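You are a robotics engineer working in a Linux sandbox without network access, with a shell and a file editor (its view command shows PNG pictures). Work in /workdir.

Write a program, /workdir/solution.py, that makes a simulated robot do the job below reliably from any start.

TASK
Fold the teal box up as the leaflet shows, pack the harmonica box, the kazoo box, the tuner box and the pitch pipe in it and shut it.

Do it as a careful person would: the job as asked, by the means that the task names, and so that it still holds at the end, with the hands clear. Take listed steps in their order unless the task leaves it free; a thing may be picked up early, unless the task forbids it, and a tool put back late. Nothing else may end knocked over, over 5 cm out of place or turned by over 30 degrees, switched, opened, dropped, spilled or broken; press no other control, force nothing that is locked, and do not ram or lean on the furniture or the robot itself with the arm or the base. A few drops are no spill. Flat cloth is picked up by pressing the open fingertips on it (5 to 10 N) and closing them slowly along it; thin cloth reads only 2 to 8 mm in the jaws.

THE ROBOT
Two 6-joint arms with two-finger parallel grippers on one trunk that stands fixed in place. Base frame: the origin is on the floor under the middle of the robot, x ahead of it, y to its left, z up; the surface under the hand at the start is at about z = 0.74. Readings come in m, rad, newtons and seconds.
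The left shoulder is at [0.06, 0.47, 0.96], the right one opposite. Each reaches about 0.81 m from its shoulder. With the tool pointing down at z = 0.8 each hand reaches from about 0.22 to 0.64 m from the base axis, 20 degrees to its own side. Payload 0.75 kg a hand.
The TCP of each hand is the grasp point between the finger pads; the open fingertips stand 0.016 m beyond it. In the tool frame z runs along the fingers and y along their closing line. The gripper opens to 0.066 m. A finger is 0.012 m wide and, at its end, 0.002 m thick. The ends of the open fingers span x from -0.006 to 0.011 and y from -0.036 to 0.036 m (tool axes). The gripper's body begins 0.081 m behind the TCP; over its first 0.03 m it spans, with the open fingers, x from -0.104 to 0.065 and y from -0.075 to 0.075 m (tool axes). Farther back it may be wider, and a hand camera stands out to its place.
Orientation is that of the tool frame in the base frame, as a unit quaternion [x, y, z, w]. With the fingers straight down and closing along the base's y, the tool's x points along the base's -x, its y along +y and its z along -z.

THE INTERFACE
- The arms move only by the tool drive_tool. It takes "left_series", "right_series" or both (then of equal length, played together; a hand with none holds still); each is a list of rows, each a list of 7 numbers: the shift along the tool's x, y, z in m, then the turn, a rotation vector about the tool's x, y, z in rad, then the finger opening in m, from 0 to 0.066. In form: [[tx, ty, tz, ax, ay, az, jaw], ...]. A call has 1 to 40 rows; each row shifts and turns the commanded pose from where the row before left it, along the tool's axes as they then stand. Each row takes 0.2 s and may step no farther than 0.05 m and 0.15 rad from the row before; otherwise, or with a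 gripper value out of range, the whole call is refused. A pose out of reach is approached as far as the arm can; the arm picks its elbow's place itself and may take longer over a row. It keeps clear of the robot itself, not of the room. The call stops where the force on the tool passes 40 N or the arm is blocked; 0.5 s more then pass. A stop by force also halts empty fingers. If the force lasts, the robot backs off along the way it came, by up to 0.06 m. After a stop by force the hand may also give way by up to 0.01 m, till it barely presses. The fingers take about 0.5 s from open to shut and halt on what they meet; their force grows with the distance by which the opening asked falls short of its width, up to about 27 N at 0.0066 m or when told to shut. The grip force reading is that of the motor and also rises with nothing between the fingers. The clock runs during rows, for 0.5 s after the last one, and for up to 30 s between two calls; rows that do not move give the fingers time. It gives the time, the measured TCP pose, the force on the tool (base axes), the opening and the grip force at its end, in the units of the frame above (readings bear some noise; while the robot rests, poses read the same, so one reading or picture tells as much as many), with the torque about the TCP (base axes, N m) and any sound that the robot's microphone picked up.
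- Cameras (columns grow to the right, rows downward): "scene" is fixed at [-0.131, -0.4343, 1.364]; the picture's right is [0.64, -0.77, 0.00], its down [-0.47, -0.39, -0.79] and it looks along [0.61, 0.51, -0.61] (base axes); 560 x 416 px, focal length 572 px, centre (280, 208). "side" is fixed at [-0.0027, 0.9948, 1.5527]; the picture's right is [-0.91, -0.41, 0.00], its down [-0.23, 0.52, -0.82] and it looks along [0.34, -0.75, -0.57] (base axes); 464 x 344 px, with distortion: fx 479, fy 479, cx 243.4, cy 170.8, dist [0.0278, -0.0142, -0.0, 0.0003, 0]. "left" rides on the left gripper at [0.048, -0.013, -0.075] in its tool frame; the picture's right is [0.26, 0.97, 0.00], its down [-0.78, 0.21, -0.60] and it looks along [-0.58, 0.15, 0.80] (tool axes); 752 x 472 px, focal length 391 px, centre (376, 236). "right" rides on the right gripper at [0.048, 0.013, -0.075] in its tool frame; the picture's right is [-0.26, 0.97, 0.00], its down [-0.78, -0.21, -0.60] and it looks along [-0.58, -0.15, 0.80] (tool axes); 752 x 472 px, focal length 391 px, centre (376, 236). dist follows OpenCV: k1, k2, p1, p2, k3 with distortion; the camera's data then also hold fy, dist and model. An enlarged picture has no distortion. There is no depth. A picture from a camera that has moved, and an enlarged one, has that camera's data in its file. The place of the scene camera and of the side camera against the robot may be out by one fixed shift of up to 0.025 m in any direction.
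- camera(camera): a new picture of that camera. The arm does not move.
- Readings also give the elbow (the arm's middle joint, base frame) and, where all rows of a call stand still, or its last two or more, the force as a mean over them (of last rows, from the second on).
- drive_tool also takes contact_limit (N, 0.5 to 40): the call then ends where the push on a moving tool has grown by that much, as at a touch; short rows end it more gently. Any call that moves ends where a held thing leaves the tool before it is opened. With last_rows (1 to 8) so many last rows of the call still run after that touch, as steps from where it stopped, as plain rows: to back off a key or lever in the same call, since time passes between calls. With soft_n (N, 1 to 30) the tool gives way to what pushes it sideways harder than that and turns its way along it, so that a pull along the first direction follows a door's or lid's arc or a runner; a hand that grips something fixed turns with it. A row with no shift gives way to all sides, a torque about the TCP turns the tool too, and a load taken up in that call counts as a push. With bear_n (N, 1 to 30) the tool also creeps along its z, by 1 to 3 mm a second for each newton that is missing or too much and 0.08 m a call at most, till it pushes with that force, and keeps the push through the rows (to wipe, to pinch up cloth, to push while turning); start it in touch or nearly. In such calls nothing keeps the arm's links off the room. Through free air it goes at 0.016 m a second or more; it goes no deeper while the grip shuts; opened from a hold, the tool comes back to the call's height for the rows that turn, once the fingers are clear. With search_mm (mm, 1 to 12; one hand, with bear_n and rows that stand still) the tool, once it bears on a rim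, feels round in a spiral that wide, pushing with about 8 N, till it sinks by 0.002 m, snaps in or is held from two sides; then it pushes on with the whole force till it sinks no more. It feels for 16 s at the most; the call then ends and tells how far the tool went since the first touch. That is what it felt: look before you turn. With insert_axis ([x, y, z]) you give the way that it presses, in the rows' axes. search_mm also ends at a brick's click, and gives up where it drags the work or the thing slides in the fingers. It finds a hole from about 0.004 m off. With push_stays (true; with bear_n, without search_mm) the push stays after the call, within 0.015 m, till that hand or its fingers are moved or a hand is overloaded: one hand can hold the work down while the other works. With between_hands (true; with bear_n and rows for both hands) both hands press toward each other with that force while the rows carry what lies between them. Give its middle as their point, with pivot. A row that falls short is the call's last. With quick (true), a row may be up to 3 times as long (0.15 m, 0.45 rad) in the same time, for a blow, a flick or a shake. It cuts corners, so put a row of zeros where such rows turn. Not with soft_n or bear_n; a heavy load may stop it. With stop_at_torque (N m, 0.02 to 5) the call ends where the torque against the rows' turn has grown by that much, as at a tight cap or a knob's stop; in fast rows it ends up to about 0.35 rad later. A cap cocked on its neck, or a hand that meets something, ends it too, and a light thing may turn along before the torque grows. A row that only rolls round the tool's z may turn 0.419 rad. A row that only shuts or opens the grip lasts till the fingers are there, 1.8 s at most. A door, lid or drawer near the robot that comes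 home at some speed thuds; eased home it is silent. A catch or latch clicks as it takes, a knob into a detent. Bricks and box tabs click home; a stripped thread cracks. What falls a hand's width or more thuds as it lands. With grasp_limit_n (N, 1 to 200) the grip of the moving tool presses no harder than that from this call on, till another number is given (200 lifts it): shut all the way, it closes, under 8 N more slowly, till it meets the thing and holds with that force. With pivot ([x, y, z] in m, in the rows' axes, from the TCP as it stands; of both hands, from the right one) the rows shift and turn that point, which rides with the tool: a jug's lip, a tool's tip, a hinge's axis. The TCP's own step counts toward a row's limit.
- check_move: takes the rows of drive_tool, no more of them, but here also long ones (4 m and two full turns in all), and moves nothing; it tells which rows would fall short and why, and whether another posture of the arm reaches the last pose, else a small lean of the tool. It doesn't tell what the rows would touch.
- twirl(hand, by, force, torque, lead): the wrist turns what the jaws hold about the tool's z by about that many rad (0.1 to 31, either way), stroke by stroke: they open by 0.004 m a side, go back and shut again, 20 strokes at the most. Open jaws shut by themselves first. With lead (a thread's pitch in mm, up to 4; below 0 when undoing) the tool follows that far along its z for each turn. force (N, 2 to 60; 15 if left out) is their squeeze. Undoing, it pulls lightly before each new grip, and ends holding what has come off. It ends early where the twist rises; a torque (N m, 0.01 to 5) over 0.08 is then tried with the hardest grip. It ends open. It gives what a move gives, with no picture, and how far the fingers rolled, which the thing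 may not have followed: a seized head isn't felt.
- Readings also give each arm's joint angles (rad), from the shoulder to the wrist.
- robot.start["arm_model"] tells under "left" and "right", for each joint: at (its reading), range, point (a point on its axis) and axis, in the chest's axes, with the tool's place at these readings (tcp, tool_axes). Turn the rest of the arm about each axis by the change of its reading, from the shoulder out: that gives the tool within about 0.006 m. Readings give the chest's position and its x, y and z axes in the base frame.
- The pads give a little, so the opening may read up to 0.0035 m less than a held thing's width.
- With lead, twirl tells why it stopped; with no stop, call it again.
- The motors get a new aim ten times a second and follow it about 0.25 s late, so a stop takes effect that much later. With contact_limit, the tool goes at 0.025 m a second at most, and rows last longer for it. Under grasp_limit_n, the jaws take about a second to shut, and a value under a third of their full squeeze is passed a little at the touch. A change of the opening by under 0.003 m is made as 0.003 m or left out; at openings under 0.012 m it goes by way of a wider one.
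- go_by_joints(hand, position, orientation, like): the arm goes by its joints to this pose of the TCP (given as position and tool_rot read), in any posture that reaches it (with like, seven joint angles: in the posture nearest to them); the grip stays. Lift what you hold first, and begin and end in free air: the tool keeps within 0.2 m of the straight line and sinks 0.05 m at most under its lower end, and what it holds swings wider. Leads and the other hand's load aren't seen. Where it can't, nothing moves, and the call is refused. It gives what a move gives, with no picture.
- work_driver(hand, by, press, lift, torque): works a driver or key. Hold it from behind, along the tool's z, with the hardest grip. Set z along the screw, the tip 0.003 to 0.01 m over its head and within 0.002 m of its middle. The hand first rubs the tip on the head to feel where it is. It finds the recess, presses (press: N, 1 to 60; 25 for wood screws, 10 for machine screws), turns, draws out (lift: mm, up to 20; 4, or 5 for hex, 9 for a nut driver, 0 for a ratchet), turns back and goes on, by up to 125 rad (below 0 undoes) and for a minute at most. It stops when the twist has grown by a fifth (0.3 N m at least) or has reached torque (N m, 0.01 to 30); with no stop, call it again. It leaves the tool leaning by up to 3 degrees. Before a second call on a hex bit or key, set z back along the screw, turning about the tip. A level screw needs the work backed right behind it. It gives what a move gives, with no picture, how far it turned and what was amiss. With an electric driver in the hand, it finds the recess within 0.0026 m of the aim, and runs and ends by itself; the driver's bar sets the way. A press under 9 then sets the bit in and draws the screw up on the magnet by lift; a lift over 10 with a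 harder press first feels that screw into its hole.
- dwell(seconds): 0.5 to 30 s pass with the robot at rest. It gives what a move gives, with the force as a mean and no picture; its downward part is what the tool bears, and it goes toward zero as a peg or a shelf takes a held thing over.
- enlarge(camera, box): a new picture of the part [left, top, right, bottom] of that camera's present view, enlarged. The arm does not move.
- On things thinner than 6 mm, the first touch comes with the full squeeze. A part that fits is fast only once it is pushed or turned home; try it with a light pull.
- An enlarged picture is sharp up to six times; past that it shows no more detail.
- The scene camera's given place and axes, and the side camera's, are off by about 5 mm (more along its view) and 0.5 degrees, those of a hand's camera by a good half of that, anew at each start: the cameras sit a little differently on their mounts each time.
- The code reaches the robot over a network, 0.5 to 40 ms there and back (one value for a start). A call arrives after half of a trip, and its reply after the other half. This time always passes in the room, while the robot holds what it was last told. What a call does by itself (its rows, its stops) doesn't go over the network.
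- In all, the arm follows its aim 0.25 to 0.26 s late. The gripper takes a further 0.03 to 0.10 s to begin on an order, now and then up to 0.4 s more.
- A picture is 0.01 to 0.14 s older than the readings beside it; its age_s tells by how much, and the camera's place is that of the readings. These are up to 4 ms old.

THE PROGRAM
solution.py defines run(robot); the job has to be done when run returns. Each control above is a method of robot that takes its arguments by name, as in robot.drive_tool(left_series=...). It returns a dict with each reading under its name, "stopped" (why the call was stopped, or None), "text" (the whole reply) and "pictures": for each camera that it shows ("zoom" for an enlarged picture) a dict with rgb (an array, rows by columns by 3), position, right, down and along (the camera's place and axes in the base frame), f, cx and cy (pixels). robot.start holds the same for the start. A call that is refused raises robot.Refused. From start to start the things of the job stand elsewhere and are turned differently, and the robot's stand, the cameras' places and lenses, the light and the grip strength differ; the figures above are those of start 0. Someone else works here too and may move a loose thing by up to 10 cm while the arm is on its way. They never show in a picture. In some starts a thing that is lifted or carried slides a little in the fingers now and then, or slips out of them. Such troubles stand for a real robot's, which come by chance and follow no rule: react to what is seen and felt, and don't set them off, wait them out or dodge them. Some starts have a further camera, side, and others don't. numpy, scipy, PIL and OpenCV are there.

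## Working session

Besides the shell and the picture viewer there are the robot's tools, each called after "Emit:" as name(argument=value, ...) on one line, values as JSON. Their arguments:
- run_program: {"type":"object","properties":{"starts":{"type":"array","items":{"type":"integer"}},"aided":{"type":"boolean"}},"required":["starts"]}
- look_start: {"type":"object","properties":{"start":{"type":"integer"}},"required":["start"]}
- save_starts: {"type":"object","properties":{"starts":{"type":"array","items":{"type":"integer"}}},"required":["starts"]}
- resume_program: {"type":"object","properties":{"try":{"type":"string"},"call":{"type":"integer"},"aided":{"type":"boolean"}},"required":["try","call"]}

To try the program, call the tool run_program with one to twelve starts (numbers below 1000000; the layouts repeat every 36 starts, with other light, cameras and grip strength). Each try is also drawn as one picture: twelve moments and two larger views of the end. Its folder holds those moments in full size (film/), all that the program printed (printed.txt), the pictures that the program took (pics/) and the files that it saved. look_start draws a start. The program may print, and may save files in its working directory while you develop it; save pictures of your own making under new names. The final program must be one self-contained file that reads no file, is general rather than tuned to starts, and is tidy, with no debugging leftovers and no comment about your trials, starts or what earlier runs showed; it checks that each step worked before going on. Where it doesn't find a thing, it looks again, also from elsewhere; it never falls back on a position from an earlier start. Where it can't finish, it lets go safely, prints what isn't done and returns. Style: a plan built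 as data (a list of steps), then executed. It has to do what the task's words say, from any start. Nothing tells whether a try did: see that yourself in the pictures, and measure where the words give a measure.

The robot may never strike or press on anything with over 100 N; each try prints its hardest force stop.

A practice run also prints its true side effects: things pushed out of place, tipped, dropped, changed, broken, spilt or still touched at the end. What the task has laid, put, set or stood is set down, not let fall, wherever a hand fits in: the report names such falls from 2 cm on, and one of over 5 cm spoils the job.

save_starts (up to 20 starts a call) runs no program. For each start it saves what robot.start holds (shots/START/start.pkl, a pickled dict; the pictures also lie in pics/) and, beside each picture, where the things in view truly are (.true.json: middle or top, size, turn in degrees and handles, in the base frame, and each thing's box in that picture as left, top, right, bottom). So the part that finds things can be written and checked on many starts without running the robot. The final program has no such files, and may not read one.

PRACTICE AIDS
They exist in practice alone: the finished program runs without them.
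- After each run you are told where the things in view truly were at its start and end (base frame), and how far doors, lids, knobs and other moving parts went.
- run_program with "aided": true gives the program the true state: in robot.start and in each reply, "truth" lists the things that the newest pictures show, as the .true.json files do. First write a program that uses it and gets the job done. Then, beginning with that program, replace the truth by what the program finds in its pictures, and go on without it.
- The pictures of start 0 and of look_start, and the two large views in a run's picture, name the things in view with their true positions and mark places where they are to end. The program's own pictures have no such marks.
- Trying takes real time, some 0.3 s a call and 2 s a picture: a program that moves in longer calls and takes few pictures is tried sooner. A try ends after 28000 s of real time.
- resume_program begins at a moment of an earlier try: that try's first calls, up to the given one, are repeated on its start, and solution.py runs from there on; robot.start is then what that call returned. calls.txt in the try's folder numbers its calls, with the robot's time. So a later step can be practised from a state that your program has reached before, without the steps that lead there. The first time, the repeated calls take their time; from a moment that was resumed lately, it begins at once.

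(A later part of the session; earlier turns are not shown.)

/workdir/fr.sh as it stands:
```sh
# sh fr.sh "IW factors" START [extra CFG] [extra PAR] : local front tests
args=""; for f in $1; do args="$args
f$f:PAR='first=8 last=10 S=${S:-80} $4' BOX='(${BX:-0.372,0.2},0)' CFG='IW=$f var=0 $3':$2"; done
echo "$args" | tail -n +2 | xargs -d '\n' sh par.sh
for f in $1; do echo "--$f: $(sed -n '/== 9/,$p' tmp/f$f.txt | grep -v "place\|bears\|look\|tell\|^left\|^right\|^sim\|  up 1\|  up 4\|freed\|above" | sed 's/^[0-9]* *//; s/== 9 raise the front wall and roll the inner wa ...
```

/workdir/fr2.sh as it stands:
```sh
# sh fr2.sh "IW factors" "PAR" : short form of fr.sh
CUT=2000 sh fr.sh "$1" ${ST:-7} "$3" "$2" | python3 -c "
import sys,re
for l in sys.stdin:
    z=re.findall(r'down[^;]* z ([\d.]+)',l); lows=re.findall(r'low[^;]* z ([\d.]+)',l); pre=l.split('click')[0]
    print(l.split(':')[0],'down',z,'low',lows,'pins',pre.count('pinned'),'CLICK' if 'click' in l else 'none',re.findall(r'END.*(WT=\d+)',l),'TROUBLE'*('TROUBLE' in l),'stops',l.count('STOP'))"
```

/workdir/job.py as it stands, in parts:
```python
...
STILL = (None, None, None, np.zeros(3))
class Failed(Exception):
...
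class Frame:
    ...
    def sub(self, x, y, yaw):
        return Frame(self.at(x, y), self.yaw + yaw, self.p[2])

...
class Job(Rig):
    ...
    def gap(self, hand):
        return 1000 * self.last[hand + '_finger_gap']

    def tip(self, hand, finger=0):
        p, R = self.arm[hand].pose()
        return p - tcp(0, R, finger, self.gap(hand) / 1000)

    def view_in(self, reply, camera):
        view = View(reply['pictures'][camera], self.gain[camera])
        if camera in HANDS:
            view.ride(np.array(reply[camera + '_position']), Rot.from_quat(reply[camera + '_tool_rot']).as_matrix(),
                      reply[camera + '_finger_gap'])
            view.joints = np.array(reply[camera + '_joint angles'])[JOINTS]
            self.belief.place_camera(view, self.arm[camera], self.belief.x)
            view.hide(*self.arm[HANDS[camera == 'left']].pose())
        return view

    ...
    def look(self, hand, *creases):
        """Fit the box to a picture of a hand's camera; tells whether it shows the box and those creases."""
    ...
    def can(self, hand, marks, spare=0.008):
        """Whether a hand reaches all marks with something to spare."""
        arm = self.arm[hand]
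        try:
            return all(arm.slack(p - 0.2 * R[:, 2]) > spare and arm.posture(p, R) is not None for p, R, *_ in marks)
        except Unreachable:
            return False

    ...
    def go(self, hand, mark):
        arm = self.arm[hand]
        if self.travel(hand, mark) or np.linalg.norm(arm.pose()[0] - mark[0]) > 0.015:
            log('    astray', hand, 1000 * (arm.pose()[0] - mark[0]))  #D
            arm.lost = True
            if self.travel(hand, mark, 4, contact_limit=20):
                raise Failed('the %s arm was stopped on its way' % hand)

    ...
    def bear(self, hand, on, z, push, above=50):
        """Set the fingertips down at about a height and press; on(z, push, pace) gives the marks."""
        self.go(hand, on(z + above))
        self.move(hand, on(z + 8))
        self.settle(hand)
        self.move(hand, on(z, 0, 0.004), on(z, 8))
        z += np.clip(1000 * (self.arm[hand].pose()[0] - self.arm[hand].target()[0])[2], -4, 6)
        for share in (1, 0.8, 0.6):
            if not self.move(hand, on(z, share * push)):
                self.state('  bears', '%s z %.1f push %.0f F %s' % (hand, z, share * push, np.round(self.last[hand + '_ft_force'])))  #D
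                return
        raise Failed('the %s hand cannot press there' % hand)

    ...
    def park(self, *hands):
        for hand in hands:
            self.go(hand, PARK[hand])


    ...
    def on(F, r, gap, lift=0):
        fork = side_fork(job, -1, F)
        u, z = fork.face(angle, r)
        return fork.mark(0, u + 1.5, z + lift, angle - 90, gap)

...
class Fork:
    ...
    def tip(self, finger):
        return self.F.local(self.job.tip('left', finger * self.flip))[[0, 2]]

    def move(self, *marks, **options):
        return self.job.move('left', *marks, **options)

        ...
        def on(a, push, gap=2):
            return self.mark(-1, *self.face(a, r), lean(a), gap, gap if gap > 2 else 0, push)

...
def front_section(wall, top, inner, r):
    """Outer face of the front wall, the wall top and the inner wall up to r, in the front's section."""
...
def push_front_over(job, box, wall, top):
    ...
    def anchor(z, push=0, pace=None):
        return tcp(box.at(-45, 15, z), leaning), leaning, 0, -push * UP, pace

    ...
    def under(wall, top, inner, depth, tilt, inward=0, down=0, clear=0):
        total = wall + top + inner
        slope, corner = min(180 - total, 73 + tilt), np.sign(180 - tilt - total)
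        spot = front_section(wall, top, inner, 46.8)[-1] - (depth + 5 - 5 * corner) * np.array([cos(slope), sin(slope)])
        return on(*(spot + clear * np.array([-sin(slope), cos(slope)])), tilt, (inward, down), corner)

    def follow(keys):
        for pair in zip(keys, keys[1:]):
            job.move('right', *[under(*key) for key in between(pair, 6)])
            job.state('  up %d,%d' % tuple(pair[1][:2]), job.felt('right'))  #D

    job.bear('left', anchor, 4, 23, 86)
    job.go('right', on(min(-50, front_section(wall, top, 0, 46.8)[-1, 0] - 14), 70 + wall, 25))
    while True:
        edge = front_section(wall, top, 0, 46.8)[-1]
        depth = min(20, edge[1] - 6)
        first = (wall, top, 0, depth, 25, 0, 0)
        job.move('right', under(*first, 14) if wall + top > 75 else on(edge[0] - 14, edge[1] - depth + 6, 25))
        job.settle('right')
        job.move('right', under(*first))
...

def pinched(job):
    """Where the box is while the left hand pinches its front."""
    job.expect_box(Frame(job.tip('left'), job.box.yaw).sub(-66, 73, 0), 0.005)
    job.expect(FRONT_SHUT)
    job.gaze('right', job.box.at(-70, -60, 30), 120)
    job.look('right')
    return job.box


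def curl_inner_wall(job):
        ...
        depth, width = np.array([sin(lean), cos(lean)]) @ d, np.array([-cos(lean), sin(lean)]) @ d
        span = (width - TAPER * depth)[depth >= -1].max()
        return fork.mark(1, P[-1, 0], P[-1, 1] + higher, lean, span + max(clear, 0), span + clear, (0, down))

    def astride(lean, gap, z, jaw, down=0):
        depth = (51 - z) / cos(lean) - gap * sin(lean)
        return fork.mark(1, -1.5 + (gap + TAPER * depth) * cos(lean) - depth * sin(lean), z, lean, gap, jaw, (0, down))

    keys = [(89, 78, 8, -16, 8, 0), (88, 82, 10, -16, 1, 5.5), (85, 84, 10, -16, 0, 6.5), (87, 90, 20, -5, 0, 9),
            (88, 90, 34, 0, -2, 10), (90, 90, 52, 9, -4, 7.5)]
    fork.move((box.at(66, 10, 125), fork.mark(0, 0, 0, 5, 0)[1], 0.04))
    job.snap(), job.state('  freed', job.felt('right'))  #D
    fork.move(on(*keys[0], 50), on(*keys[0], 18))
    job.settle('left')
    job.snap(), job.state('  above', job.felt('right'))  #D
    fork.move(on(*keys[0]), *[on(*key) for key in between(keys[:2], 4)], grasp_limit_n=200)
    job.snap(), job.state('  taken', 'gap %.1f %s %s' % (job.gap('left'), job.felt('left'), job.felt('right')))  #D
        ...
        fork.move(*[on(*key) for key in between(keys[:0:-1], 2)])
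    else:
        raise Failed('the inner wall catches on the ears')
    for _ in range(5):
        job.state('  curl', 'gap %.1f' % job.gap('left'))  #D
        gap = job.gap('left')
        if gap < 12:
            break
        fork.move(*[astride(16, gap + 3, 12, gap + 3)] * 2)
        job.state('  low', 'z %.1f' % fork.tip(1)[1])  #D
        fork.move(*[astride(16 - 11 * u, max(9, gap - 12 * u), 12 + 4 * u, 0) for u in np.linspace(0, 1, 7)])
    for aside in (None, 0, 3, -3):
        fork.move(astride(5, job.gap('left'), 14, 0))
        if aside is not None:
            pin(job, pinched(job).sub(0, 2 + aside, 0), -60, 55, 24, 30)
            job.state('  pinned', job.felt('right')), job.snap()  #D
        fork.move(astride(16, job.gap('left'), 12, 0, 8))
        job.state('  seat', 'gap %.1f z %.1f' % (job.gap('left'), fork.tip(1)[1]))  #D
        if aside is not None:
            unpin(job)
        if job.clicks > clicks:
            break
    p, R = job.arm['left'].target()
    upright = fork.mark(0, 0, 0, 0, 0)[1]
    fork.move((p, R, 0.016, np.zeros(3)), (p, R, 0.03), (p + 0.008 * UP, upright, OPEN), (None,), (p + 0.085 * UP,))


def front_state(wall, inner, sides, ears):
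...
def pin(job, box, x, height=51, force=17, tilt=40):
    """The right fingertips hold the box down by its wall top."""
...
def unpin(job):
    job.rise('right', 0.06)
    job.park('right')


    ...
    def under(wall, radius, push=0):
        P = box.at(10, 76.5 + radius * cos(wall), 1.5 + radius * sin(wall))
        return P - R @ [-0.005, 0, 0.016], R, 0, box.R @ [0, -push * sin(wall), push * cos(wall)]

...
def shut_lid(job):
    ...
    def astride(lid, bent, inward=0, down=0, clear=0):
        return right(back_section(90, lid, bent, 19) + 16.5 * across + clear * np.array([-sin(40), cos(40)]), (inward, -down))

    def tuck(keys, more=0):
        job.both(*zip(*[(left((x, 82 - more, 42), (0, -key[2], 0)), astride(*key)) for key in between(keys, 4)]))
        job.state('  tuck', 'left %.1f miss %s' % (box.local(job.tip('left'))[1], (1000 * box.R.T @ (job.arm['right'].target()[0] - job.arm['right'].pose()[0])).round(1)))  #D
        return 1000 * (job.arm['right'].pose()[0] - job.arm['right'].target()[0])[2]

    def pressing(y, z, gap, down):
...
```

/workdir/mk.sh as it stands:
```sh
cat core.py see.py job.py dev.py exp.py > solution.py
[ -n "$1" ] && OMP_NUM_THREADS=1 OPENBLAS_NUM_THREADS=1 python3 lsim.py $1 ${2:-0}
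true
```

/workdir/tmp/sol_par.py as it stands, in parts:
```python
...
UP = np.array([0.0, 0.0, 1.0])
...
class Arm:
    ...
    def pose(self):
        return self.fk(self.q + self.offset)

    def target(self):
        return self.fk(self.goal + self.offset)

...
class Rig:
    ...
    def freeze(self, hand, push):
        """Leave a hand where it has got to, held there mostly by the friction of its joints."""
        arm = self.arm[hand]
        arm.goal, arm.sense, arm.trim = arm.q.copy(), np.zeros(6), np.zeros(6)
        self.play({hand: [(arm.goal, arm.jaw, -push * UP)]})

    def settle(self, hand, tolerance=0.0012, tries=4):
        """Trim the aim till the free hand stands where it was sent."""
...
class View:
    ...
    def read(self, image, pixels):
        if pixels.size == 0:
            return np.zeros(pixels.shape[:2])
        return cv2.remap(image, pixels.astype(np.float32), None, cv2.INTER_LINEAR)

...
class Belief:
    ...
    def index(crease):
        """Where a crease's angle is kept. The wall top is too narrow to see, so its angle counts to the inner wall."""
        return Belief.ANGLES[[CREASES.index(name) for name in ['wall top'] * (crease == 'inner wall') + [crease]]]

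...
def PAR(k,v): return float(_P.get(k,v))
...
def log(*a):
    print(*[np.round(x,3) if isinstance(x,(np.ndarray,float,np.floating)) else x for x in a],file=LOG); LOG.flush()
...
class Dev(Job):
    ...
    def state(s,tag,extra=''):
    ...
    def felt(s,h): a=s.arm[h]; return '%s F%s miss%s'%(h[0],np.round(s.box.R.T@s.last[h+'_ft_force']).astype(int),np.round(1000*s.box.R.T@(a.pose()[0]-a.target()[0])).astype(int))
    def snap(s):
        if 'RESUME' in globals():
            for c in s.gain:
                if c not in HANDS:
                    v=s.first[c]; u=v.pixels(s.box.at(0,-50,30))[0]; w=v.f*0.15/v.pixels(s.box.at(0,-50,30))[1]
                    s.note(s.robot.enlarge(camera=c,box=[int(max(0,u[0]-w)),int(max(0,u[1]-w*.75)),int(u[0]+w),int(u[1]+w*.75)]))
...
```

```bash
cd /workdir && for d in runs/048_start* runs/051_start* runs/054_start*; do python3 - $d <<'E'
import sys,re
T=open(sys.argv[1]+'/log.txt').read()
m=re.search(r'== 8 .*?\n(.*?)\d+ == 9([^\n]*)(.*)',T,re.S)
if m:
    o=[]
    for l in m.group(1).split('\n'):
        if 'touch' in l: o.append(l.strip().replace('touch ','').replace('press','p').replace('grip','g'))
        elif 'fold' in l: o.append(' '.join(l.split()[2:]).replace('gap ',''))
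        elif 'STOP' in l: o.append('STOP')
    up=re.search(r'up 1\d,\d+ ([^r]*)',m.group(3))
    print(sys.argv[1][5:].replace('start',''),' | '.join(o),'=>',' '.join(re.findall(r'[WI][TW]=\d+',m.group(2))),'/',' '.join(re.findall(r'[WI][TW]=\d+',up.group(1))) if up else '')
E
done
```

```text
048_1 z 1.2 p 20 F 24 u -1.0 gap 60.2 of 60.9 g 8 | 38 WT=26 IW=16 57.3 of 58.5 | z 0.9 p 16 F 22 u -0.0 gap 59.5 of 59.8 g 7 | 53 WT=42 IW=16 54.8 of 56.6 => WT=16 / WT=37 IW=12 WT=18 IW=4 WT=28 IW=8 WT=35 WT=40 IW=14 WT=93 WT=90 IW=10 WT=98 IW=60
048_13 z -1.6 p 16 F 23 u -3.0 gap 58.5 of 60.5 g 8 | 38 box 377,192,0 WT=26 IW=14 52.4 of 57.0 | z -1.8 p 17 F 23 u -0.3 gap 59.4 of 60.5 g 8 | 53 box 376,195,-1 WT=40 IW=14 51.2 of 56.5 => WT=15 / WT=38 IW=10 WT=18 IW=1 WT=28 IW=5 WT=43 IW=9 WT=95 WT=98 IW=13 WT=93 IW=7 WT=98 IW=60
048_3 z 0.1 p 18 F 27 u -1.0 gap 58.0 of 59.2 g 9 | 38 WT=28 IW=15 55.6 of 56.6 | z 0.1 p 14 F 22 u -0.4 gap 59.6 of 60.3 g 7 | 52 WT=42 IW=13 53.4 of 56.8 => WT=16 / WT=37 IW=9 WT=19 IW=2 WT=28 IW=5 WT=38 IW=8 WT=94
048_4 z 0.6 p 15 F 24 u -0.3 gap 59.8 of 61.1 g 9 | 38 WT=28 IW=14 55.4 of 58.2 | z 0.9 p 18 F 27 u -0.0 gap 56.4 of 58.1 g 8 | 51 WT=40 IW=14 51.5 of 54.6 => WT=16 / WT=40 IW=11 WT=19 IW=1 WT=29 IW=5 WT=39 IW=8 WT=95 IW=11 IW=8 WT=97 IW=61
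048_5 z 0.7 p 16 F 21 u -0.8 gap 60.6 of 61.9 g 9 | 38 WT=27 IW=15 57.8 of 58.8 | z 0.6 p 15 F 21 u -0.1 gap 60.1 of 60.8 g 5 | 54 WT=41 IW=15 53.9 of 57.0 => WT=16 / WT=37 IW=11 WT=40 WT=19 IW=3 WT=33 IW=8 WT=40 WT=93 IW=13 WT=83 IW=9 WT=97 IW=56
048_6 z -0.2 p 16 F 20 u 0.5 gap 61.8 of 63.4 g 10 | 38 WT=26 IW=15 55.9 of 59.9 | z -0.5 p 20 F 24 u -0.0 gap 59.4 of 61.2 g 6 | 54 WT=41 IW=16 53.9 of 56.4 => WT=16 / WT=37 IW=12 WT=18 IW=4 WT=27 IW=7 WT=30 WT=39 IW=11 WT=94 IW=15 IW=12
048_7 z 1.1 p 20 F 26 u -1.2 gap 59.2 of 61.4 g 10 | 38 WT=23 IW=20 56.3 of 57.6 | z 1.6 p 19 F 22 u -0.2 gap 60.9 of 62.3 g 7 | 55 WT=26 IW=35 55.1 of 57.4 => WT=8 IW=12 / WT=22 IW=29 WT=10 IW=14 WT=16 IW=20 WT=24 IW=28 WT=48 IW=36 WT=81 WT=60 IW=25 WT=72 IW=56 IW=38 WT=94 IW=66
048_8 z 0.5 p 15 F 25 u 0.1 gap 61.2 of 62.4 g 9 | 38 WT=26 IW=13 52.4 of 59.4 | z 0.9 p 16 F 22 u -0.6 gap 59.9 of 61.5 g 7 | 54 WT=42 IW=14 53.8 of 56.8 => WT=16 / WT=41 IW=11 WT=23 IW=3 WT=31 IW=5 WT=41 IW=10 WT=88 IW=26 IW=20 WT=97 IW=61
048_9 z 1.6 p 18 F 25 u -0.6 gap 59.5 of 60.8 g 9 | 38 WT=24 IW=14 50.8 of 57.9 | z 1.1 p 12 F 19 u -0.4 gap 61.7 of 62.7 g 8 | 57 WT=42 IW=16 52.4 of 57.7 => WT=16 / WT=40 IW=13 WT=20 IW=4 WT=29 IW=7 WT=40 IW=10 WT=94 IW=14 IW=11
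051_11 z 0.5 p 17 F 21 u -1.7 gap 61.2 of 61.8 g 8 | 38 WT=27 IW=15 58.1 of 59.4 | z 0.2 p 17 F 21 u 1.1 gap 61.6 of 61.5 g 8 | 55 WT=44 IW=14 54.7 of 57.9 => WT=17 / WT=39 IW=9
051_15 z 0.0 p 15 F 22 u -0.5 gap 61.4 of 61.4 g 11 | 38 WT=25 IW=12 51.4 of 59.5 | z -0.1 p 16 F 24 u 0.0 gap 59.6 of 59.2 g 8 | 52 WT=38 IW=13 49.6 of 56.9 => WT=15 / WT=37 IW=11
051_19 z 1.2 p 16 F 21 u -0.9 gap 60.2 of 61.0 g 9 | 38 WT=27 IW=15 57.4 of 58.5 | z 1.2 p 19 F 24 u 0.7 gap 58.8 of 60.2 g 8 | 50 WT=40 IW=14 54.6 of 56.5 => WT=15 / WT=38 IW=10
051_36 z 1.0 p 18 F 22 u -3.5 gap 59.5 of 61.4 g 10 | 38 box 368,186,1 WT=27 IW=15 56.7 of 57.9 | z 0.9 p 16 F 22 u 0.2 gap 58.3 of 59.6 g 8 | 51 box 367,189,1 WT=40 IW=16 54.2 of 56.0 => WT=12 / WT=39 IW=14
051_39 z 1.5 p 17 F 22 u -1.2 gap 59.8 of 60.8 g 8 | 38 WT=26 IW=15 55.1 of 58.1 | z 1.7 p 19 F 23 u 0.2 gap 60.2 of 61.2 g 7 | 52 WT=41 IW=14 54.1 of 57.3 => WT=16 / WT=39 IW=10
051_41 z 0.9 p 16 F 21 u -1.4 gap 59.4 of 60.4 g 8 | 38 WT=25 IW=13 49.4 of 57.8 | z 1.1 p 18 F 24 u 0.2 gap 58.3 of 59.0 g 8 | 50 WT=37 IW=13 48.9 of 56.1 => WT=14 / WT=35 IW=10
051_42 z -0.1 p 18 F 25 u -0.1 gap 61.2 of 62.6 g 9 | 38 WT=28 IW=15 58.3 of 59.4 | z -0.2 p 17 F 23 u 0.4 gap 59.5 of 60.6 g 8 | 53 box 373,201,1 WT=41 IW=16 54.0 of 56.6 => WT=16 / WT=36 IW=11
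051_44 z 0.7 p 16 F 22 u -1.2 gap 61.2 of 62.8 g 9 | 38 WT=27 IW=15 58.1 of 59.4 | z 1.0 p 19 F 25 u 0.8 gap 57.3 of 58.3 g 7 | 51 WT=39 IW=16 53.8 of 55.3 => WT=14 / WT=38 IW=13
051_45 z 0.4 p 17 F 23 u -0.1 gap 60.2 of 61.2 g 10 | 38 WT=27 IW=15 56.6 of 58.5 | z -0.3 p 16 F 23 u 0.1 gap 60.4 of 60.9 g 7 | 54 WT=42 IW=16 54.4 of 57.2 => WT=16 / WT=37 IW=11
051_48 z 0.3 p 20 F 26 u -0.4 gap 61.5 of 62.9 g 10 | 38 WT=22 IW=20 56.5 of 59.6 | z 0.6 p 15 F 23 u 0.1 gap 61.5 of 61.5 g 7 | 57 WT=22 IW=37 51.0 of 57.5 => WT=7 IW=14 / WT=22 IW=32
051_53 z 2.1 p 20 F 24 u -0.7 gap 61.6 of 63.0 g 8 | 38 WT=26 IW=16 58.8 of 59.7 | z 1.9 p 20 F 24 u 0.2 gap 61.6 of 62.1 g 7 | 56 box 366,248,3 WT=43 IW=17 55.4 of 57.8 => WT=17 / WT=35 IW=11
051_7 z 1.9 p 18 F 23 u -1.0 gap 58.9 of 60.6 g 10 | 38 WT=26 IW=17 56.0 of 57.4 | z 2.1 p 19 F 26 u 0.1 gap 59.7 of 61.0 g 6 | 55 WT=42 IW=18 54.8 of 56.6 => WT=16 IW=3 / WT=41 IW=15
054_14 z -1.0 p 16 F 21 u -0.8 gap 60.3 of 61.2 g 9 | 38 WT=27 IW=14 55.2 of 58.6 | z -1.7 p 16 F 23 u -0.2 gap 59.8 of 61.4 g 7 | 53 WT=43 IW=14 53.9 of 56.8 => WT=18 / WT=46 IW=11
054_16 z 0.1 p 15 F 20 u -1.6 gap 60.5 of 62.1 g 9 | 38 WT=25 IW=13 51.7 of 58.8 | z -0.7 p 16 F 23 u -0.7 gap 56.8 of 59.1 g 8 | 51 WT=38 IW=14 50.5 of 54.9 => WT=14 / WT=41 IW=14
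054_18 z -1.0 p 18 F 23 u -0.9 gap 59.7 of 60.9 g 8 | 38 WT=27 IW=15 56.4 of 58.1 | z -0.7 p 16 F 23 u 0.3 gap 59.3 of 60.6 g 7 | 52 WT=40 IW=13 50.7 of 56.6 => WT=16 / WT=38 IW=10
054_2 z -0.1 p 18 F 24 u -0.7 gap 61.0 of 61.7 g 8 | 38 WT=27 IW=15 57.3 of 59.2 | z 0.2 p 15 F 21 u 0.6 gap 62.0 of 62.1 g 7 | 56 WT=43 IW=15 55.0 of 58.1 => WT=16 / WT=36 IW=10
054_37 z 1.3 p 18 F 23 u -0.0 gap 59.6 of 59.6 g 8 | 38 box 352,182,1 WT=24 IW=13 50.4 of 58.0 | z 1.5 p 15 F 21 u -0.0 gap 60.8 of 60.6 g 7 | 53 WT=41 IW=15 53.6 of 57.6 => WT=16 / WT=39 IW=12
054_40 z -0.8 p 19 F 24 u 0.7 gap 59.6 of 61.6 g 9 | 38 WT=21 IW=20 52.2 of 58.0 | z -0.5 p 17 F 23 u -0.0 gap 57.3 of 58.9 g 6 | 53 WT=24 IW=34 50.0 of 55.1 => WT=6 IW=11 / WT=23 IW=31
054_48 z 0.2 p 18 F 24 u -0.4 gap 60.0 of 61.4 g 10 | 38 WT=25 IW=14 51.0 of 58.3 | z 0.8 p 19 F 24 u -0.2 gap 59.7 of 61.0 g 7 | 53 WT=38 IW=15 51.5 of 56.8 => WT=15 / WT=39 IW=13
054_49 z -0.8 p 18 F 23 u -1.2 gap 58.3 of 60.5 g 10 | 38 WT=24 IW=19 55.0 of 56.9 | z -0.7 p 18 F 23 u 0.2 gap 60.7 of 61.4 g 6 | 55 WT=38 IW=21 55.0 of 57.2 => WT=14 IW=5 / WT=38 IW=19
054_51 z 0.0 p 16 F 22 u -1.2 gap 61.3 of 62.1 g 9 | 38 WT=27 IW=15 58.1 of 59.5 | z 0.4 p 18 F 25 u 0.8 gap 58.6 of 58.7 g 8 | 51 WT=40 IW=16 54.5 of 56.2 => WT=12 / WT=38 IW=13
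054_53 z 1.4 p 12 F 18 u -5.3 gap 58.0 of 62.5 g 9 | 38 WT=24 IW=13 50.4 of 56.6 | z 1.0 p 20 F 26 u -0.4 gap 59.0 of 60.2 g 9 | 52 WT=41 IW=14 52.5 of 56.4 => WT=15 / WT=12
054_77 z 1.8 p 18 F 25 u -0.4 gap 59.2 of 60.0 g 9 | 38 WT=27 IW=15 56.3 of 57.6 | z 1.1 p 19 F 26 u -0.3 gap 58.7 of 59.9 g 6 | 54 box 374,200,-1 WT=42 IW=16 53.9 of 56.0 => WT=14 / WT=38 IW=12
```

```bash
cd /workdir
python3 - <<'E'
s=open('job.py').read()
a=s.index("    job.bear('left', anchor, 4, 23, 86)")
b=s.index("def pinched(job):")
s=s[:a]+'''    def get_under(wall, top):
        edge = front_section(wall, top, 0, 46.8)[-1]
        depth = min(20, edge[1] - 6)
        first, down = (wall, top, 0, depth, 25, 0, 0), 4 * (depth < 17)
        job.move('right', under(*first, 14) if wall + top > 75 else on(edge[0] - 14, edge[1] - depth + 6, 25))
        job.settle('right')
        job.move('right', *[on(edge[0] - 14, edge[1] - depth, 25, (0, down))] * (down > 0), under(*first[:6], down))
        job.state('  under', job.felt('right'))  #D
        return first, depth

    job.bear('left', anchor, 4, 23, 86)
    job.go('right', on(min(-50, front_section(wall, top, 0, 46.8)[-1, 0] - 14), 70 + wall, 25))
    first, depth = get_under(wall, top)
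    if depth < 17:
        follow([first, (wall + 14, top + 19, 9, depth, 28, 2, -2), (42, top + 18, 8, depth, 30, 2, -1), (16, top + 2, 0, depth, 25, 0, 0)])
        wall, top = 15, top + 2
        job.move('right', on(*(front_section(wall, top, 0, 46.8)[-1] - [20, depth]), 25))
        first, depth = get_under(wall, top)
    more = next((more for more in range(0, 12, 2) if job.can('right', [under(89, 86, 10, depth, 40 + more)], 0.02)), 12)
    top = min(top + 16, 78)
    upright, over = (87, max(55, top + 4), 9, depth, 43 + more / 2, 3, 4), (84, 84, 10, depth, 40 + more, -1, 8)
    follow([first, (min(wall + 26, 72), top, 6, depth, 32, 4, -1), (88, top, 6, depth, 45, 4, 0), upright])
    if job.too_high('right') < -9:
        raise Failed('the fingertips have missed the front')
    follow([upright, over])
    keys = [over]
    while job.too_high('right') > PAR('deep', -2) and len(keys) < 4:
        keys.append(keys[-1] + np.array([PAR('ease', -2), 0, 0, 0, 0, 0, 4]))
        follow(keys[-2:])
    if len(keys) > 1:
        follow([keys[-1], over])
    job.move('left', STILL, anchor(16))
    job.freeze('right', 3)


'''+s[b:]
s=s.replace('''    job.look('right')
    return job.box
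''','''    job.look('right')
    job.park('right')
    return job.box
''')
s=s.replace('''    def view_in(self, reply, camera):''','''    def too_high(self, hand):
        """How far (mm) a hand stands above where it was sent."""
        return 1000 * (self.arm[hand].pose()[0] - self.arm[hand].target()[0])[2]

    def view_in(self, reply, camera):''')
s=s.replace("z += np.clip(1000 * (self.arm[hand].pose()[0] - self.arm[hand].target()[0])[2], -4, 6)","z += np.clip(self.too_high(hand), -4, 6)")
s=s.replace("        return 1000 * (job.arm['right'].pose()[0] - job.arm['right'].target()[0])[2]\n","        return job.too_high('right')\n")
a=s.index("    for aside in (None, 0, 3, -3):")
b=s.index("    p, R = job.arm['left'].target()\n    upright = fork")
s=s[:a]+'''    seat()
    for aside in (None, 0, 3, -3):
        if job.clicks > clicks:
            break
        if aside is not None:
            pin(job, pinched(job).sub(0, PAR('py', 5) + aside, 0), -60, 53, PAR('pf', 29), PAR('pt', 62))
            job.state('  pinned', job.felt('right')), job.snap()  #D
        for _ in range(1 if aside is None else 2):
            if job.clicks == clicks:
                fork.move(astride(16, 16, 12, 16), astride(2, 13, 14, 13), astride(2, 13, 14, 13))
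                job.state('  loose')  #D
                fork.move(*[astride(2, 9, 14, 0)] * 2)
                seat()
        if aside is not None:
            unpin(job)
'''+s[b:]
s=s.replace('''    keys = [(89, 78, 8, -16, 8, 0)''','''    def seat():
        fork.move(astride(5, job.gap('left'), 14, 0))
        fork.move(astride(16, job.gap('left'), 12, 0, 8))
        job.state('  seat', 'gap %.1f z %.1f' % (job.gap('left'), fork.tip(1)[1]))  #D

    keys = [(89, 78, 8, -16, 8, 0)''')
open('job.py','w').write(s)
E
sh mk.sh; sh fr2.sh "0.8 0.88" ""; for f in 0.8 0.88; do echo $f; cut -c1-150 tmp/f$f.txt | sed -n '/== 9/,$p' | grep -v "look\|freed\|above\|place" | head -50; done
```

```text
--0.8 down [] low [] pins 0 none []  stops 0
--0.88 down [] low [] pins 0 none []  stops 0
0.8
50 == 9 raise the front wall and roll the inner wall over box 371,212,0 LS=80 RS=82 LF=77 RF=77 LB=-7 RB=-10 IW=20 
80   bears left z 5.4 push 23 F [ 0. -1. 34.]
FAILED run:1975 | carry_out:1864 | close_front:1412 | push_front_over:1287 | get_under:1281 TypeError("can't multiply sequence by non-int of type 'num
85 == END box 374,194,0 LS=80 RS=82 LF=77 RF=77 LB=-7 RB=-10 IW=20 
left [0. 0. 0. 0. 0. 0. 0. 0. 0. 0. 0. 0.]
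right [0. 0. 0. 0. 0. 0. 0. 0. 0. 0. 0. 0.]
sim 85s real 14s
0.88
51 == 9 raise the front wall and roll the inner wall over box 371,211,0 LS=80 RS=82 LF=77 RF=77 LB=-7 RB=-10 IW=18 
80   bears left z 5.4 push 23 F [ 0. -1. 34.]
FAILED run:1975 | carry_out:1864 | close_front:1412 | push_front_over:1287 | get_under:1281 TypeError("can't multiply sequence by non-int of type 'num
85 == END box 374,194,0 LS=80 RS=82 LF=77 RF=77 LB=-7 RB=-10 IW=18 
left [0. 0. 0. 0. 0. 0. 0. 0. 0. 0. 0. 0.]
right [0. 0. 0. 0. 0. 0. 0. 0. 0. 0. 0. 0.]
sim 85s real 11s
```

```bash
cd /workdir && python3 - <<'E'
s=open('job.py').read()
s=s.replace('''        job.move('right', under(*first, 14) if wall + top > 75 else on(edge[0] - 14, edge[1] - depth + 6, 25))
        job.settle('right')
        job.move('right', *[on(edge[0] - 14, edge[1] - depth, 25, (0, down))] * (down > 0), under(*first[:6], down))
''','''        before = under(*first, 14) if wall + top > 75 else on(edge[0] - 14, edge[1] - depth, 25, (0, down))
        job.move('right', (before[0] + 0.006 * UP, before[1]))
        job.settle('right')
        job.move('right', before, under(*first[:6], down))
''')
open('job.py','w').write(s)
E
sh mk.sh; sh fr2.sh "0.8 0.92" ""; for f in 0.8 0.92; do echo $f; cut -c1-150 tmp/f$f.txt | sed -n '/== 9/,$p' | grep -v "look\|freed\|above\|place" | head -50; done
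```

```text
--0.8 down ['18.6'] low ['8.3'] pins 3 none [] TROUBLE stops 5
--0.92 down ['16.3'] low ['5.5'] pins 3 none [] TROUBLE stops 5
0.8
50 == 9 raise the front wall and roll the inner wall over box 371,212,0 LS=80 RS=82 LF=77 RF=77 LB=-7 RB=-10 IW=20 
80   bears left z 5.4 push 23 F [ 0. -1. 34.]
86   under r F[ -7 -15  20] miss[ 1 -6 -1]
87   up 14,38 FW=11 WT=11 IW=45 r F[  0  -2 -11] miss[-1 -1  0]
89   up 42,37 FW=39 r F[ -8 -17   6] miss[-1 -1  0]
91   up 16,21 FW=16 WT=2 IW=26 r F[-1 -2 10] miss[-1 -1  0]
93   under FW=9 IW=28 r F[ -8 -17  12] miss[ 0 -5  0]
95   up 41,37 FW=41 WT=11 IW=42 r F[ -7 -17   8] miss[0 1 3]
97   up 88,37 FW=90 LF=91 RF=91 WT=8 IW=36 r F[ -7 -17  11] miss[0 2 4]
98   up 87,55 WT=13 IW=46 r F[ -7 -17  18] miss[-1  2  5]
100   up 84,84 FW=86 IW=84 r F[ -6 -12  25] miss[-1  0  3]
102   up 82,84 IW=89 r F[ 0  2 27] miss[-1  2  1]
103   up 80,84 IW=93 r F[ 3 10 27] miss[-1  3  0]
105   up 78,84 IW=97 r F[ 6 16 29] miss[-1  4 -2]
107   up 84,84 r F[ -6 -13  24] miss[-1 -1 -1]
119   taken gap 36.3 l F[ 3 -5  8] miss[-1  0 -2] r F[0 0 7] miss[0 1 1]
127   eased WT=10 IW=99 gap 34.8
130   down LS=86 RS=86 FW=90 WT=28 IW=124 z 18.6
130   curl gap 27.1
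132   low WT=36 z 8.3
134   curl box 376,198,0 tilt2 WT=55 gap 7.9
135   seat box 375,193,0 gap 15.4 z 1.5
137   loose box 375,200,1 tilt2 LS=89 RS=89 IW=127 
140   seat box 373,196,0 gap 15.2 z 1.3
   STOP force 42 row 3/4 table/leftf1=17.1,1.0 base/leftf1=35.7,4.8 FW/leftf-1=26.4,4.2 WT/leftf-1=3.5,2.0 WT/rightf1=
162   bears right z 54.7 push 23 F [ 4.  5. 39.]
162   pinned r F[ 4  5 39] miss[ 0  0 -1]
164   loose box 369,199,2 tilt2 WT=55 
167   seat box 371,195,0 IW=123 gap 14.9 z 1.1
169   loose box 368,198,2 tilt2 WT=58 
172   seat box 370,195,0 IW=121 gap 15.0 z 1.4
   STOP force 41 row 3/4 table/leftf1=16.6,1.2 base/leftf1=34.4,0.5 FW/leftf-1=26.3,1.0 WT/leftf-1=3.3,0.3 WT/rightf1=
   STOP force 40 row 4/4 table/leftf1=13.6,1.0 base/leftf1=33.2,4.8 FW/leftf-1=26.0,3.0 WT/leftf-1=3.2,1.4 WT/rightf1=
204   bears right z 54.3 push 17 F [ 2.  3. 31.]
204   pinned r F[ 2  3 31] miss[0 0 0]
206   loose box 367,198,3 tilt2 WT=55 IW=125 
209   seat box 368,194,0 gap 15.0 z 1.1
211   loose box 366,198,2 tilt2 WT=57 
214   seat box 368,193,0 IW=122 gap 15.1 z 1.4
   STOP force 41 row 3/4 table/leftf1=11.7,0.6 base/leftf1=30.4,4.0 4/leftf1=0.6,0.4 FW/leftf-1=26.6,2.9 WT/leftf-1=3.
   STOP force 40 row 4/4 table/leftf1=11.4,0.6 base/leftf1=30.3,0.7 FW/leftf-1=26.2,0.7 WT/leftf-1=3.2,0.4 WT/rightf1=
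246   bears right z 55.0 push 17 F [ 4.  7. 32.]
246   pinned r F[ 5  7 32] miss[1 0 0]
248   loose box 365,197,3 tilt3 WT=55 IW=125 
251   seat box 367,192,0 gap 15.0 z 1.2
253   loose box 364,196,3 tilt2 WT=58 IW=122 
256   seat box 366,192,1 gap 15.0 z 1.4
    tell [np.int64(123), np.int64(153), np.int64(144), np.int64(190)]
275 == 10 press the tabs home box 227,385,-46 tilt9 LS=91 RS=90 FW=90 LF=90 RF=90 LB=-7 RB=-10 WT=53 IW=126 
275 TROUBLE tilt9 seat_tabs:1429 | bear:860 | go:837 | travel:250 | posture:126 | ik:106 Unreachable('left arm: joint at its end [ 0.86 -0.09  2.51 -0
0.92
51 == 9 raise the front wall and roll the inner wall over box 371,210,0 LS=80 RS=82 LF=77 RF=77 LB=-7 RB=-10 IW=16 
80   bears left z 5.4 push 23 F [ 2. -1. 33.]
86   under r F[ -7 -15  20] miss[ 1 -6 -1]
88   up 13,36 FW=11 WT=14 IW=39 r F[  0  -3 -11] miss[-1 -1  0]
89   up 42,35 FW=40 r F[ -8 -17   6] miss[-1 -1  1]
91   up 16,19 FW=15 WT=3 IW=21 r F[-2 -3 10] miss[-1 -1  0]
93   under FW=10 r F[ -8 -17  12] miss[ 0 -5 -1]
95   up 41,35 FW=42 WT=12 IW=35 r F[ -7 -17   8] miss[0 1 3]
97   up 88,35 FW=90 LF=91 RF=91 IW=31 r F[ -6 -17  10] miss[0 1 3]
98   up 87,55 LF=94 RF=94 WT=18 IW=39 r F[ -7 -17  19] miss[-1  2  5]
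100   up 84,84 FW=84 LF=89 RF=89 WT=46 IW=50 r F[ -6 -12  25] miss[-1  0  3]
102   up 82,84 WT=49 r F[ 0  2 27] miss[-1  2  1]
104   up 80,84 LS=83 IW=54 r F[ 3 10 27] miss[-1  3 -1]
105   up 78,84 IW=60 r F[ 5 15 29] miss[-1  4 -3]
107   up 84,84 r F[ -6 -13  24] miss[-1 -1 -1]
119   taken gap 36.3 l F[ 1 -3  8] miss[-1 -1  0] r F[0 0 7] miss[0 1 1]
126   eased IW=59 gap 34.6
130   down box 373,197,0 LS=88 RS=88 FW=90 LF=92 RF=92 WT=65 IW=96 z 16.3
130   curl gap 24.2
131   low IW=103 z 5.5
133   curl box 377,196,0 tilt2 WT=57 IW=123 gap 8.2
135   seat box 376,194,0 WT=64 IW=116 gap 15.8 z 6.1
137   loose tilt1 WT=57 
140   seat box 375,196,0 WT=67 gap 15.7 z 5.5
   STOP force 41 row 3/4 base/leftf1=12.1,1.0 FW/leftf-1=29.1,1.7 WT/rightf1=8.6,1.9 WT/rightf-1=13.1,2.1 1/leftf1=35.
   STOP force 41 row 4/4 base/leftf1=14.0,3.0 FW/leftf-1=28.8,1.6 WT/rightf1=9.2,3.0 WT/rightf-1=14.6,3.5 1/leftf1=37.
165   bears box 372,196,0 WT=57 IW=123 right z 54.4 push 17 F [ 2.  3. 33.]
165   pinned r F[ 2  3 33] miss[0 0 0]
167   loose box 369,200,2 tilt2 WT=63 IW=117 
169   seat box 370,196,0 gap 15.3 z 1.7
171   loose box 368,199,2 tilt2 WT=67 IW=114 
174   seat box 369,196,0 gap 15.3 z 1.9
   STOP force 41 row 3/4 base/leftf1=29.6,1.2 FW/leftf-1=26.4,1.1 WT/leftf-1=2.4,0.8 WT/rightf1=6.5,0.8 WT/rightf-1=15
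   STOP force 41 row 4/4 table/leftf1=5.0,0.3 base/leftf1=29.2,0.6 FW/leftf-1=26.7,0.4 WT/leftf-1=2.5,0.1 WT/rightf1=7
207   bears right z 54.0 push 17 F [ 2.  4. 31.]
207   pinned r F[ 2  4 31] miss[-1  0  0]
209   loose box 367,200,2 tilt3 WT=59 IW=121 
212   seat box 368,195,0 gap 15.0 z 1.2
214   loose box 366,199,2 tilt2 WT=64 IW=116 
217   seat box 367,194,0 gap 15.2 z 1.6
   STOP force 41 row 3/4 table/leftf1=15.2,0.5 base/leftf1=32.2,4.6 FW/leftf-1=27.3,3.2 WT/leftf-1=3.1,1.4 WT/rightf1=
248   bears right z 54.8 push 23 F [ 4.  7. 38.]
248   pinned r F[ 4  7 38] miss[0 0 0]
250   loose box 364,197,2 tilt2 WT=62 IW=118 
253   seat box 365,193,1 gap 15.2 z 1.2
255   loose box 363,197,3 tilt2 WT=65 IW=115 
258   seat box 365,192,1 gap 15.3 z 1.5
    tell [np.int64(122), np.int64(154), np.int64(145), np.int64(190)]
277 == 10 press the tabs home box 229,392,-47 tilt10 LS=89 RS=89 FW=90 LF=90 RF=90 LB=-7 RB=-10 WT=59 IW=121 
277 TROUBLE tilt10 seat_tabs:1429 | bear:860 | go:837 | travel:250 | posture:126 | ik:106 Unreachable('left arm: joint at its end [ 0.84 -0.1   2.53 -
```

```bash
cd /workdir && python3 - <<'E'
s=open('job.py').read()
s=s.replace('''        fork.move(*[astride(16, gap + 3, 12, gap + 3)] * 2)
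''','''        fork.move(*[astride(16, gap + 3, 13, gap + 3)] * 2)
        job.settle('left', 0.004, 2)
''')
s=s.replace('''astride(2, 13, 14, 13), astride(2, 13, 14, 13))
''','''astride(2, 13, 14, 13), astride(2, 13, 14, 13))
                job.settle('left', 0.004, 2)
''')
s=s.replace("job.state('  loose')","job.state('  loose', job.felt('left'))")
open('job.py','w').write(s)
E
sh mk.sh; sh fr2.sh "0.8 0.92" ""; for f in 0.8 0.92; do echo $f; cut -c1-150 tmp/f$f.txt | sed -n '/  eased/,$p' | grep -v "look\|freed\|above\|place\|STOP\|pinned" | head -30; done
```

```text
--0.8 down ['18.6'] low ['9.3'] pins 3 none [] TROUBLE stops 6
--0.92 down ['16.3'] low ['14.7'] pins 1 CLICK ['WT=77']  stops 2
0.8
127   eased WT=10 IW=99 gap 34.8
130   down LS=86 RS=86 FW=90 WT=28 IW=124 z 18.6
130   curl gap 27.1
132   low WT=38 z 9.3
134   curl box 375,198,0 WT=54 gap 8.1
135   seat box 377,194,0 LS=89 RS=89 gap 15.0 z 11.2
137   loose WT=47 l F[-12  11   9] miss[ 0 -1 -1]
140   seat WT=56 gap 15.1 z 10.2
164   bears WT=57 right z 54.0 push 17 F [ 3.  5. 32.]
166   loose box 374,195,1 IW=114 l F[-11  10   8] miss[ 0  0 -1]
169   seat WT=64 gap 15.0 z 10.2
171   loose WT=67 l F[-11  10   9] miss[ 1 -1  2]
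173   seat WT=69 IW=111 gap 14.8 z 12.9
204   bears box 372,193,0 WT=64 IW=116 right z 53.5 push 17 F [ 1.  3. 31.]
206   loose WT=67 IW=112 l F[-11  10   9] miss[0 0 0]
209   seat gap 15.1 z 10.7
211   loose WT=71 IW=108 l F[-11  10   9] miss[-1 -1  0]
214   seat gap 15.1 z 10.9
245   bears WT=66 IW=115 right z 53.9 push 17 F [ 3.  3. 33.]
247   loose box 369,195,1 l F[-11  11   9] miss[-1  0  1]
249   seat gap 14.7 z 11.6
251   loose l F[-12  11   9] miss[1 0 0]
254   seat gap 14.7 z 10.8
    tell [np.int64(122), np.int64(153), np.int64(141), np.int64(190)]
272 TROUBLE close_front:1422 Failed('the inner wall is not in its slots')
FAILED run:1978 | carry_out:1872 Failed(Failed('the inner wall is not in its slots'))
279 == END box 369,197,1 LS=80 RS=82 FW=45 LF=77 RF=79 LB=-7 RB=-10 WT=34 IW=69 
left [0. 0. 0. 0. 0. 0. 0. 0. 0. 0. 0. 0.]
right [0. 0. 0. 0. 0. 0. 0. 0. 0. 0. 0. 0.]
sim 279s real 60s
0.92
126   eased IW=59 gap 34.6
130   down box 373,197,0 LS=88 RS=88 FW=90 LF=92 RF=92 WT=65 IW=96 z 16.3
130   curl gap 24.2
133   low box 378,194,0 tilt3 BW=3 IW=103 z 14.7
135   curl tilt2 WT=57 IW=122 gap 8.1
136   seat BW=0 WT=64 IW=116 gap 15.5 z 8.7
138   loose tilt1 WT=56 l F[-12  11   9] miss[1 0 2]
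141   seat WT=65 gap 15.3 z 8.4
165   bears box 374,191,0 WT=70 IW=110 right z 53.0 push 17 F [ 2.  4. 33.]
167   loose box 372,194,1 WT=73 IW=106 l F[-12  10   9] miss[ 2 -1  3]
   SOUND heard: click
170   seat box 371,192,1 WT=89 IW=93 gap 14.7 z 13.7
    tell [np.int64(125), np.int64(160), np.int64(147), np.int64(196)]
188 == 10 press the tabs home box 372,191,0 LS=89 RS=89 FW=89 LF=90 RF=90 LB=-7 RB=-10 WT=74 IW=105 
196   bears WT=89 IW=90 left z 53.2 push 29 F [-4.  4. 37.]
205   bears left z 53.1 push 29 F [ 1. -1. 35.]
211 == END box 372,191,0 LS=89 RS=89 FW=89 LF=90 RF=90 LB=-7 RB=-10 WT=77 IW=102 
left [0. 0. 0. 0. 0. 0. 0. 0. 0. 0. 0. 0.]
right [0. 0. 0. 0. 0. 0. 0. 0. 0. 0. 0. 0.]
sim 211s real 37s
```

```bash
cd /workdir && sed -n '/== 5/,/  laid/p' runs/054_start10/log.txt | cut -c1-170; grep -h "laid 15" runs/05[14]_start*/log.txt | grep RS= | cut -c1-80 | tr '\n' ';'
```

```text
201 == 5 raise the right side box 387,143,-9 LS=82 LF=-8 LB=-8 
    place [0.393 0.195] 0 cost 0 slack [39]
204 look23 l 116/120 | LS=81~0.2 sd0.9 err 10,3,0 
218 look24 l 118/124 box 385,194,0 | LS=81~0.3 sd1.2 err 9,3,0 
222 look25 l 102/102 | RS=0~0.3 sd0.9 err 9,2,-0 
    touch z 1.3 press 17 F 20 u -2.9 gap 60.0 of 61.7 grip 10
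242   fold 38 RS=39 gap 56.8 of 57.7
250 look26 l 113/115 RS=13 | RS=13~1.2 sd0.9 err 9,2,-0 
    touch z 1.0 press 16 F 21 u 0.9 gap 60.6 of 59.5 grip 5
268   fold 65 RS=67 gap 51.8 of 53.8
275 look27 l 142/143 RS=24 | RS=24~1.3 sd1.3 err 9,2,-0 
    touch z 0.5 press 17 F 23 u 0.6 gap 59.2 of 59.1 grip 4
291   fold 80 RS=85 gap 44.2 of 48.5
299 look28 l 102/102 box 381,197,0 RS=36 | RS=36~0.8 sd1.3 err 9,2,-0 
    touch z -0.1 press 19 F 27 u -0.8 gap 53.0 of 58.6 grip 2
312   fold 100 RS=104 gap 34.7 of 38.5
320 look29 l 99/102 box 378,198,-1 RS=52 | RS=52~0.5 sd1.3 err 9,1,1 
   STOP stopped in row 10 (left hand): the held thing left the tool; the commanded pose is now the measured one
337   laid 152 box 294,225,-7 tilt1 RS=1 
317   laid 152 box 384,200,-1 RS=147 RF=-21 RB=-22 ;313   laid 152 box 382,199,-2 RS=144 RF=-15 RB=-15 ;371   laid 152 box 369,204,-2 RS=145 RF=-16 RB=-16 ;338   laid 152 box 369,202,-2 RS=146 RF=-19 RB=-19 ;400   laid 152 box 334,215,-8 RS=119 ;425   laid 158 RS=149 RF=-27 RB=-27 ;332   laid 152 RS=146 RF=-18 RB=-18 ;316   laid 152 box 376,203,-2 RS=148 RF=-26 RB=-26 ;359   laid 152 box 379,202,-1 RS=146 RF=-19 RB=-20 ;347   laid 152 box 381,191,-2 RS=146 RF=-19 RB=-19 ;408   laid 152 box 342,254,-4 RS=142 RF=-9 RB=-9 ;444   laid 152 RS=149 RF=-26 RB=-26 ;315   laid 152 box 373,208,0 RS=146 RF=-18 RB=-18 ;337   laid 152 box 294,225,-7 tilt1 RS=1 ;458   laid 158 box 295,228,-5 RS=145 RF=-16 RB=-16 ;340   laid 152 box 388,200,-2 RS=147 RF=-22 RB=-22 ;335   laid 152 box 367,202,-2 RS=146 RF=-18 RB=-18 ;304   laid 152 box 375,202,-2 RS=147 RF=-21 RB=-22 ;326   laid 152 box 370,192,-2 RS=144 RF=-15 RB=-15 ;356   laid 152 box 381,180,0 RS=147 RF=-20 RB=-20 ;312   laid 152 box 365,204,-2 RS=143 RF=-11 RB=-11 ;341   laid 152 box 334,250,-2 RS=140 RF=-11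 RB=-11 ;322   laid 152 box 386,208,-1 RS=146 RF=-18 RB=-18 ;371   laid 152 RS=149 RF=-28 RB=-28 ;360   laid 152 box 361,256,-2 RS=144 RF=-15 RB=-15 ;332   laid 152 RS=147 RF=-21 RB=-21 ;
```

```bash
cd /workdir && python3 - <<'E'
import re,glob
rows={'LS':[],'RS':[],'LW':[],'RW':[]}
for d in sorted(glob.glob('runs/05[14]_start*')+glob.glob('runs/048_start*')):
    L=open(d+'/log.txt').read().split('\n'); box=None; ang={}
    for i,l in enumerate(L):
        m=re.search(r'box (-?\d+),(-?\d+),(-?\d+)',l); nb=tuple(map(int,m.groups())) if m else box
        if 'laid' in l:
            k=re.search(r'(LS|RS|LW|RW)=(\d+)',l)
            if k: rows[k.group(1)].append((ang.get(k.group(1)),round(((nb[0]-box[0])**2+(nb[1]-box[1])**2)**.5),int(k.group(2))))
        for k,v in re.findall(r'(LS|RS|LW|RW)=(\d+)~',l): ang[k]=int(v)
        box=nb
for k,v in rows.items(): print(k,' '.join('%s:%d>%d'%r for r in sorted(v,key=lambda r:r[0] or 0)))
E
```

```text
LS 52:5>146 52:0>148 54:0>147 55:4>142 55:5>146 55:5>146 56:0>141 56:0>134 56:0>149 56:6>147 57:0>148 57:3>147 58:0>148 58:7>146 58:0>143 60:7>147 60:0>138 61:6>140 61:5>146 61:0>146 61:0>146 62:5>145 63:0>143 63:4>148 63:0>142 64:3>142 65:0>147 65:0>142 66:3>147 66:0>139 66:3>138 68:0>150 68:0>141 74:9>149
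RS 52:6>146 52:16>144 52:9>146 52:88>1 53:43>119 54:7>148 55:5>148 55:10>146 56:11>146 58:4>149 58:8>145 58:6>146 58:16>143 58:14>144 59:4>148 60:12>145 60:4>147 61:8>147 61:8>146 61:5>147 61:8>147 62:3>148 62:14>145 62:7>146 63:26>140 64:14>144 64:0>147 65:0>146 65:0>149 66:4>149 66:21>142 66:7>146 66:0>149 69:4>147 70:0>149
LW 52:0>162 52:0>167 53:0>164 54:0>168 54:0>161 54:0>164 54:4>155 54:0>165 54:4>167 55:0>167 55:4>167 57:3>164 59:5>167 59:0>167 60:0>168 60:0>165 61:0>162 64:0>165 65:4>164 67:0>168 67:5>168 67:0>162 68:5>169 68:3>167 69:5>164 69:0>166 71:4>167
RW 54:8>166 54:6>166 54:8>169 56:10>167 57:8>166 58:5>163 58:9>161 59:7>162 60:6>168 60:7>165 60:5>166 61:9>161 61:7>167 62:7>162 62:5>168 63:10>163 65:6>166 66:8>160 66:10>162 66:5>166 67:3>167 67:10>167 67:8>166 68:11>159 69:7>162 73:7>168
```

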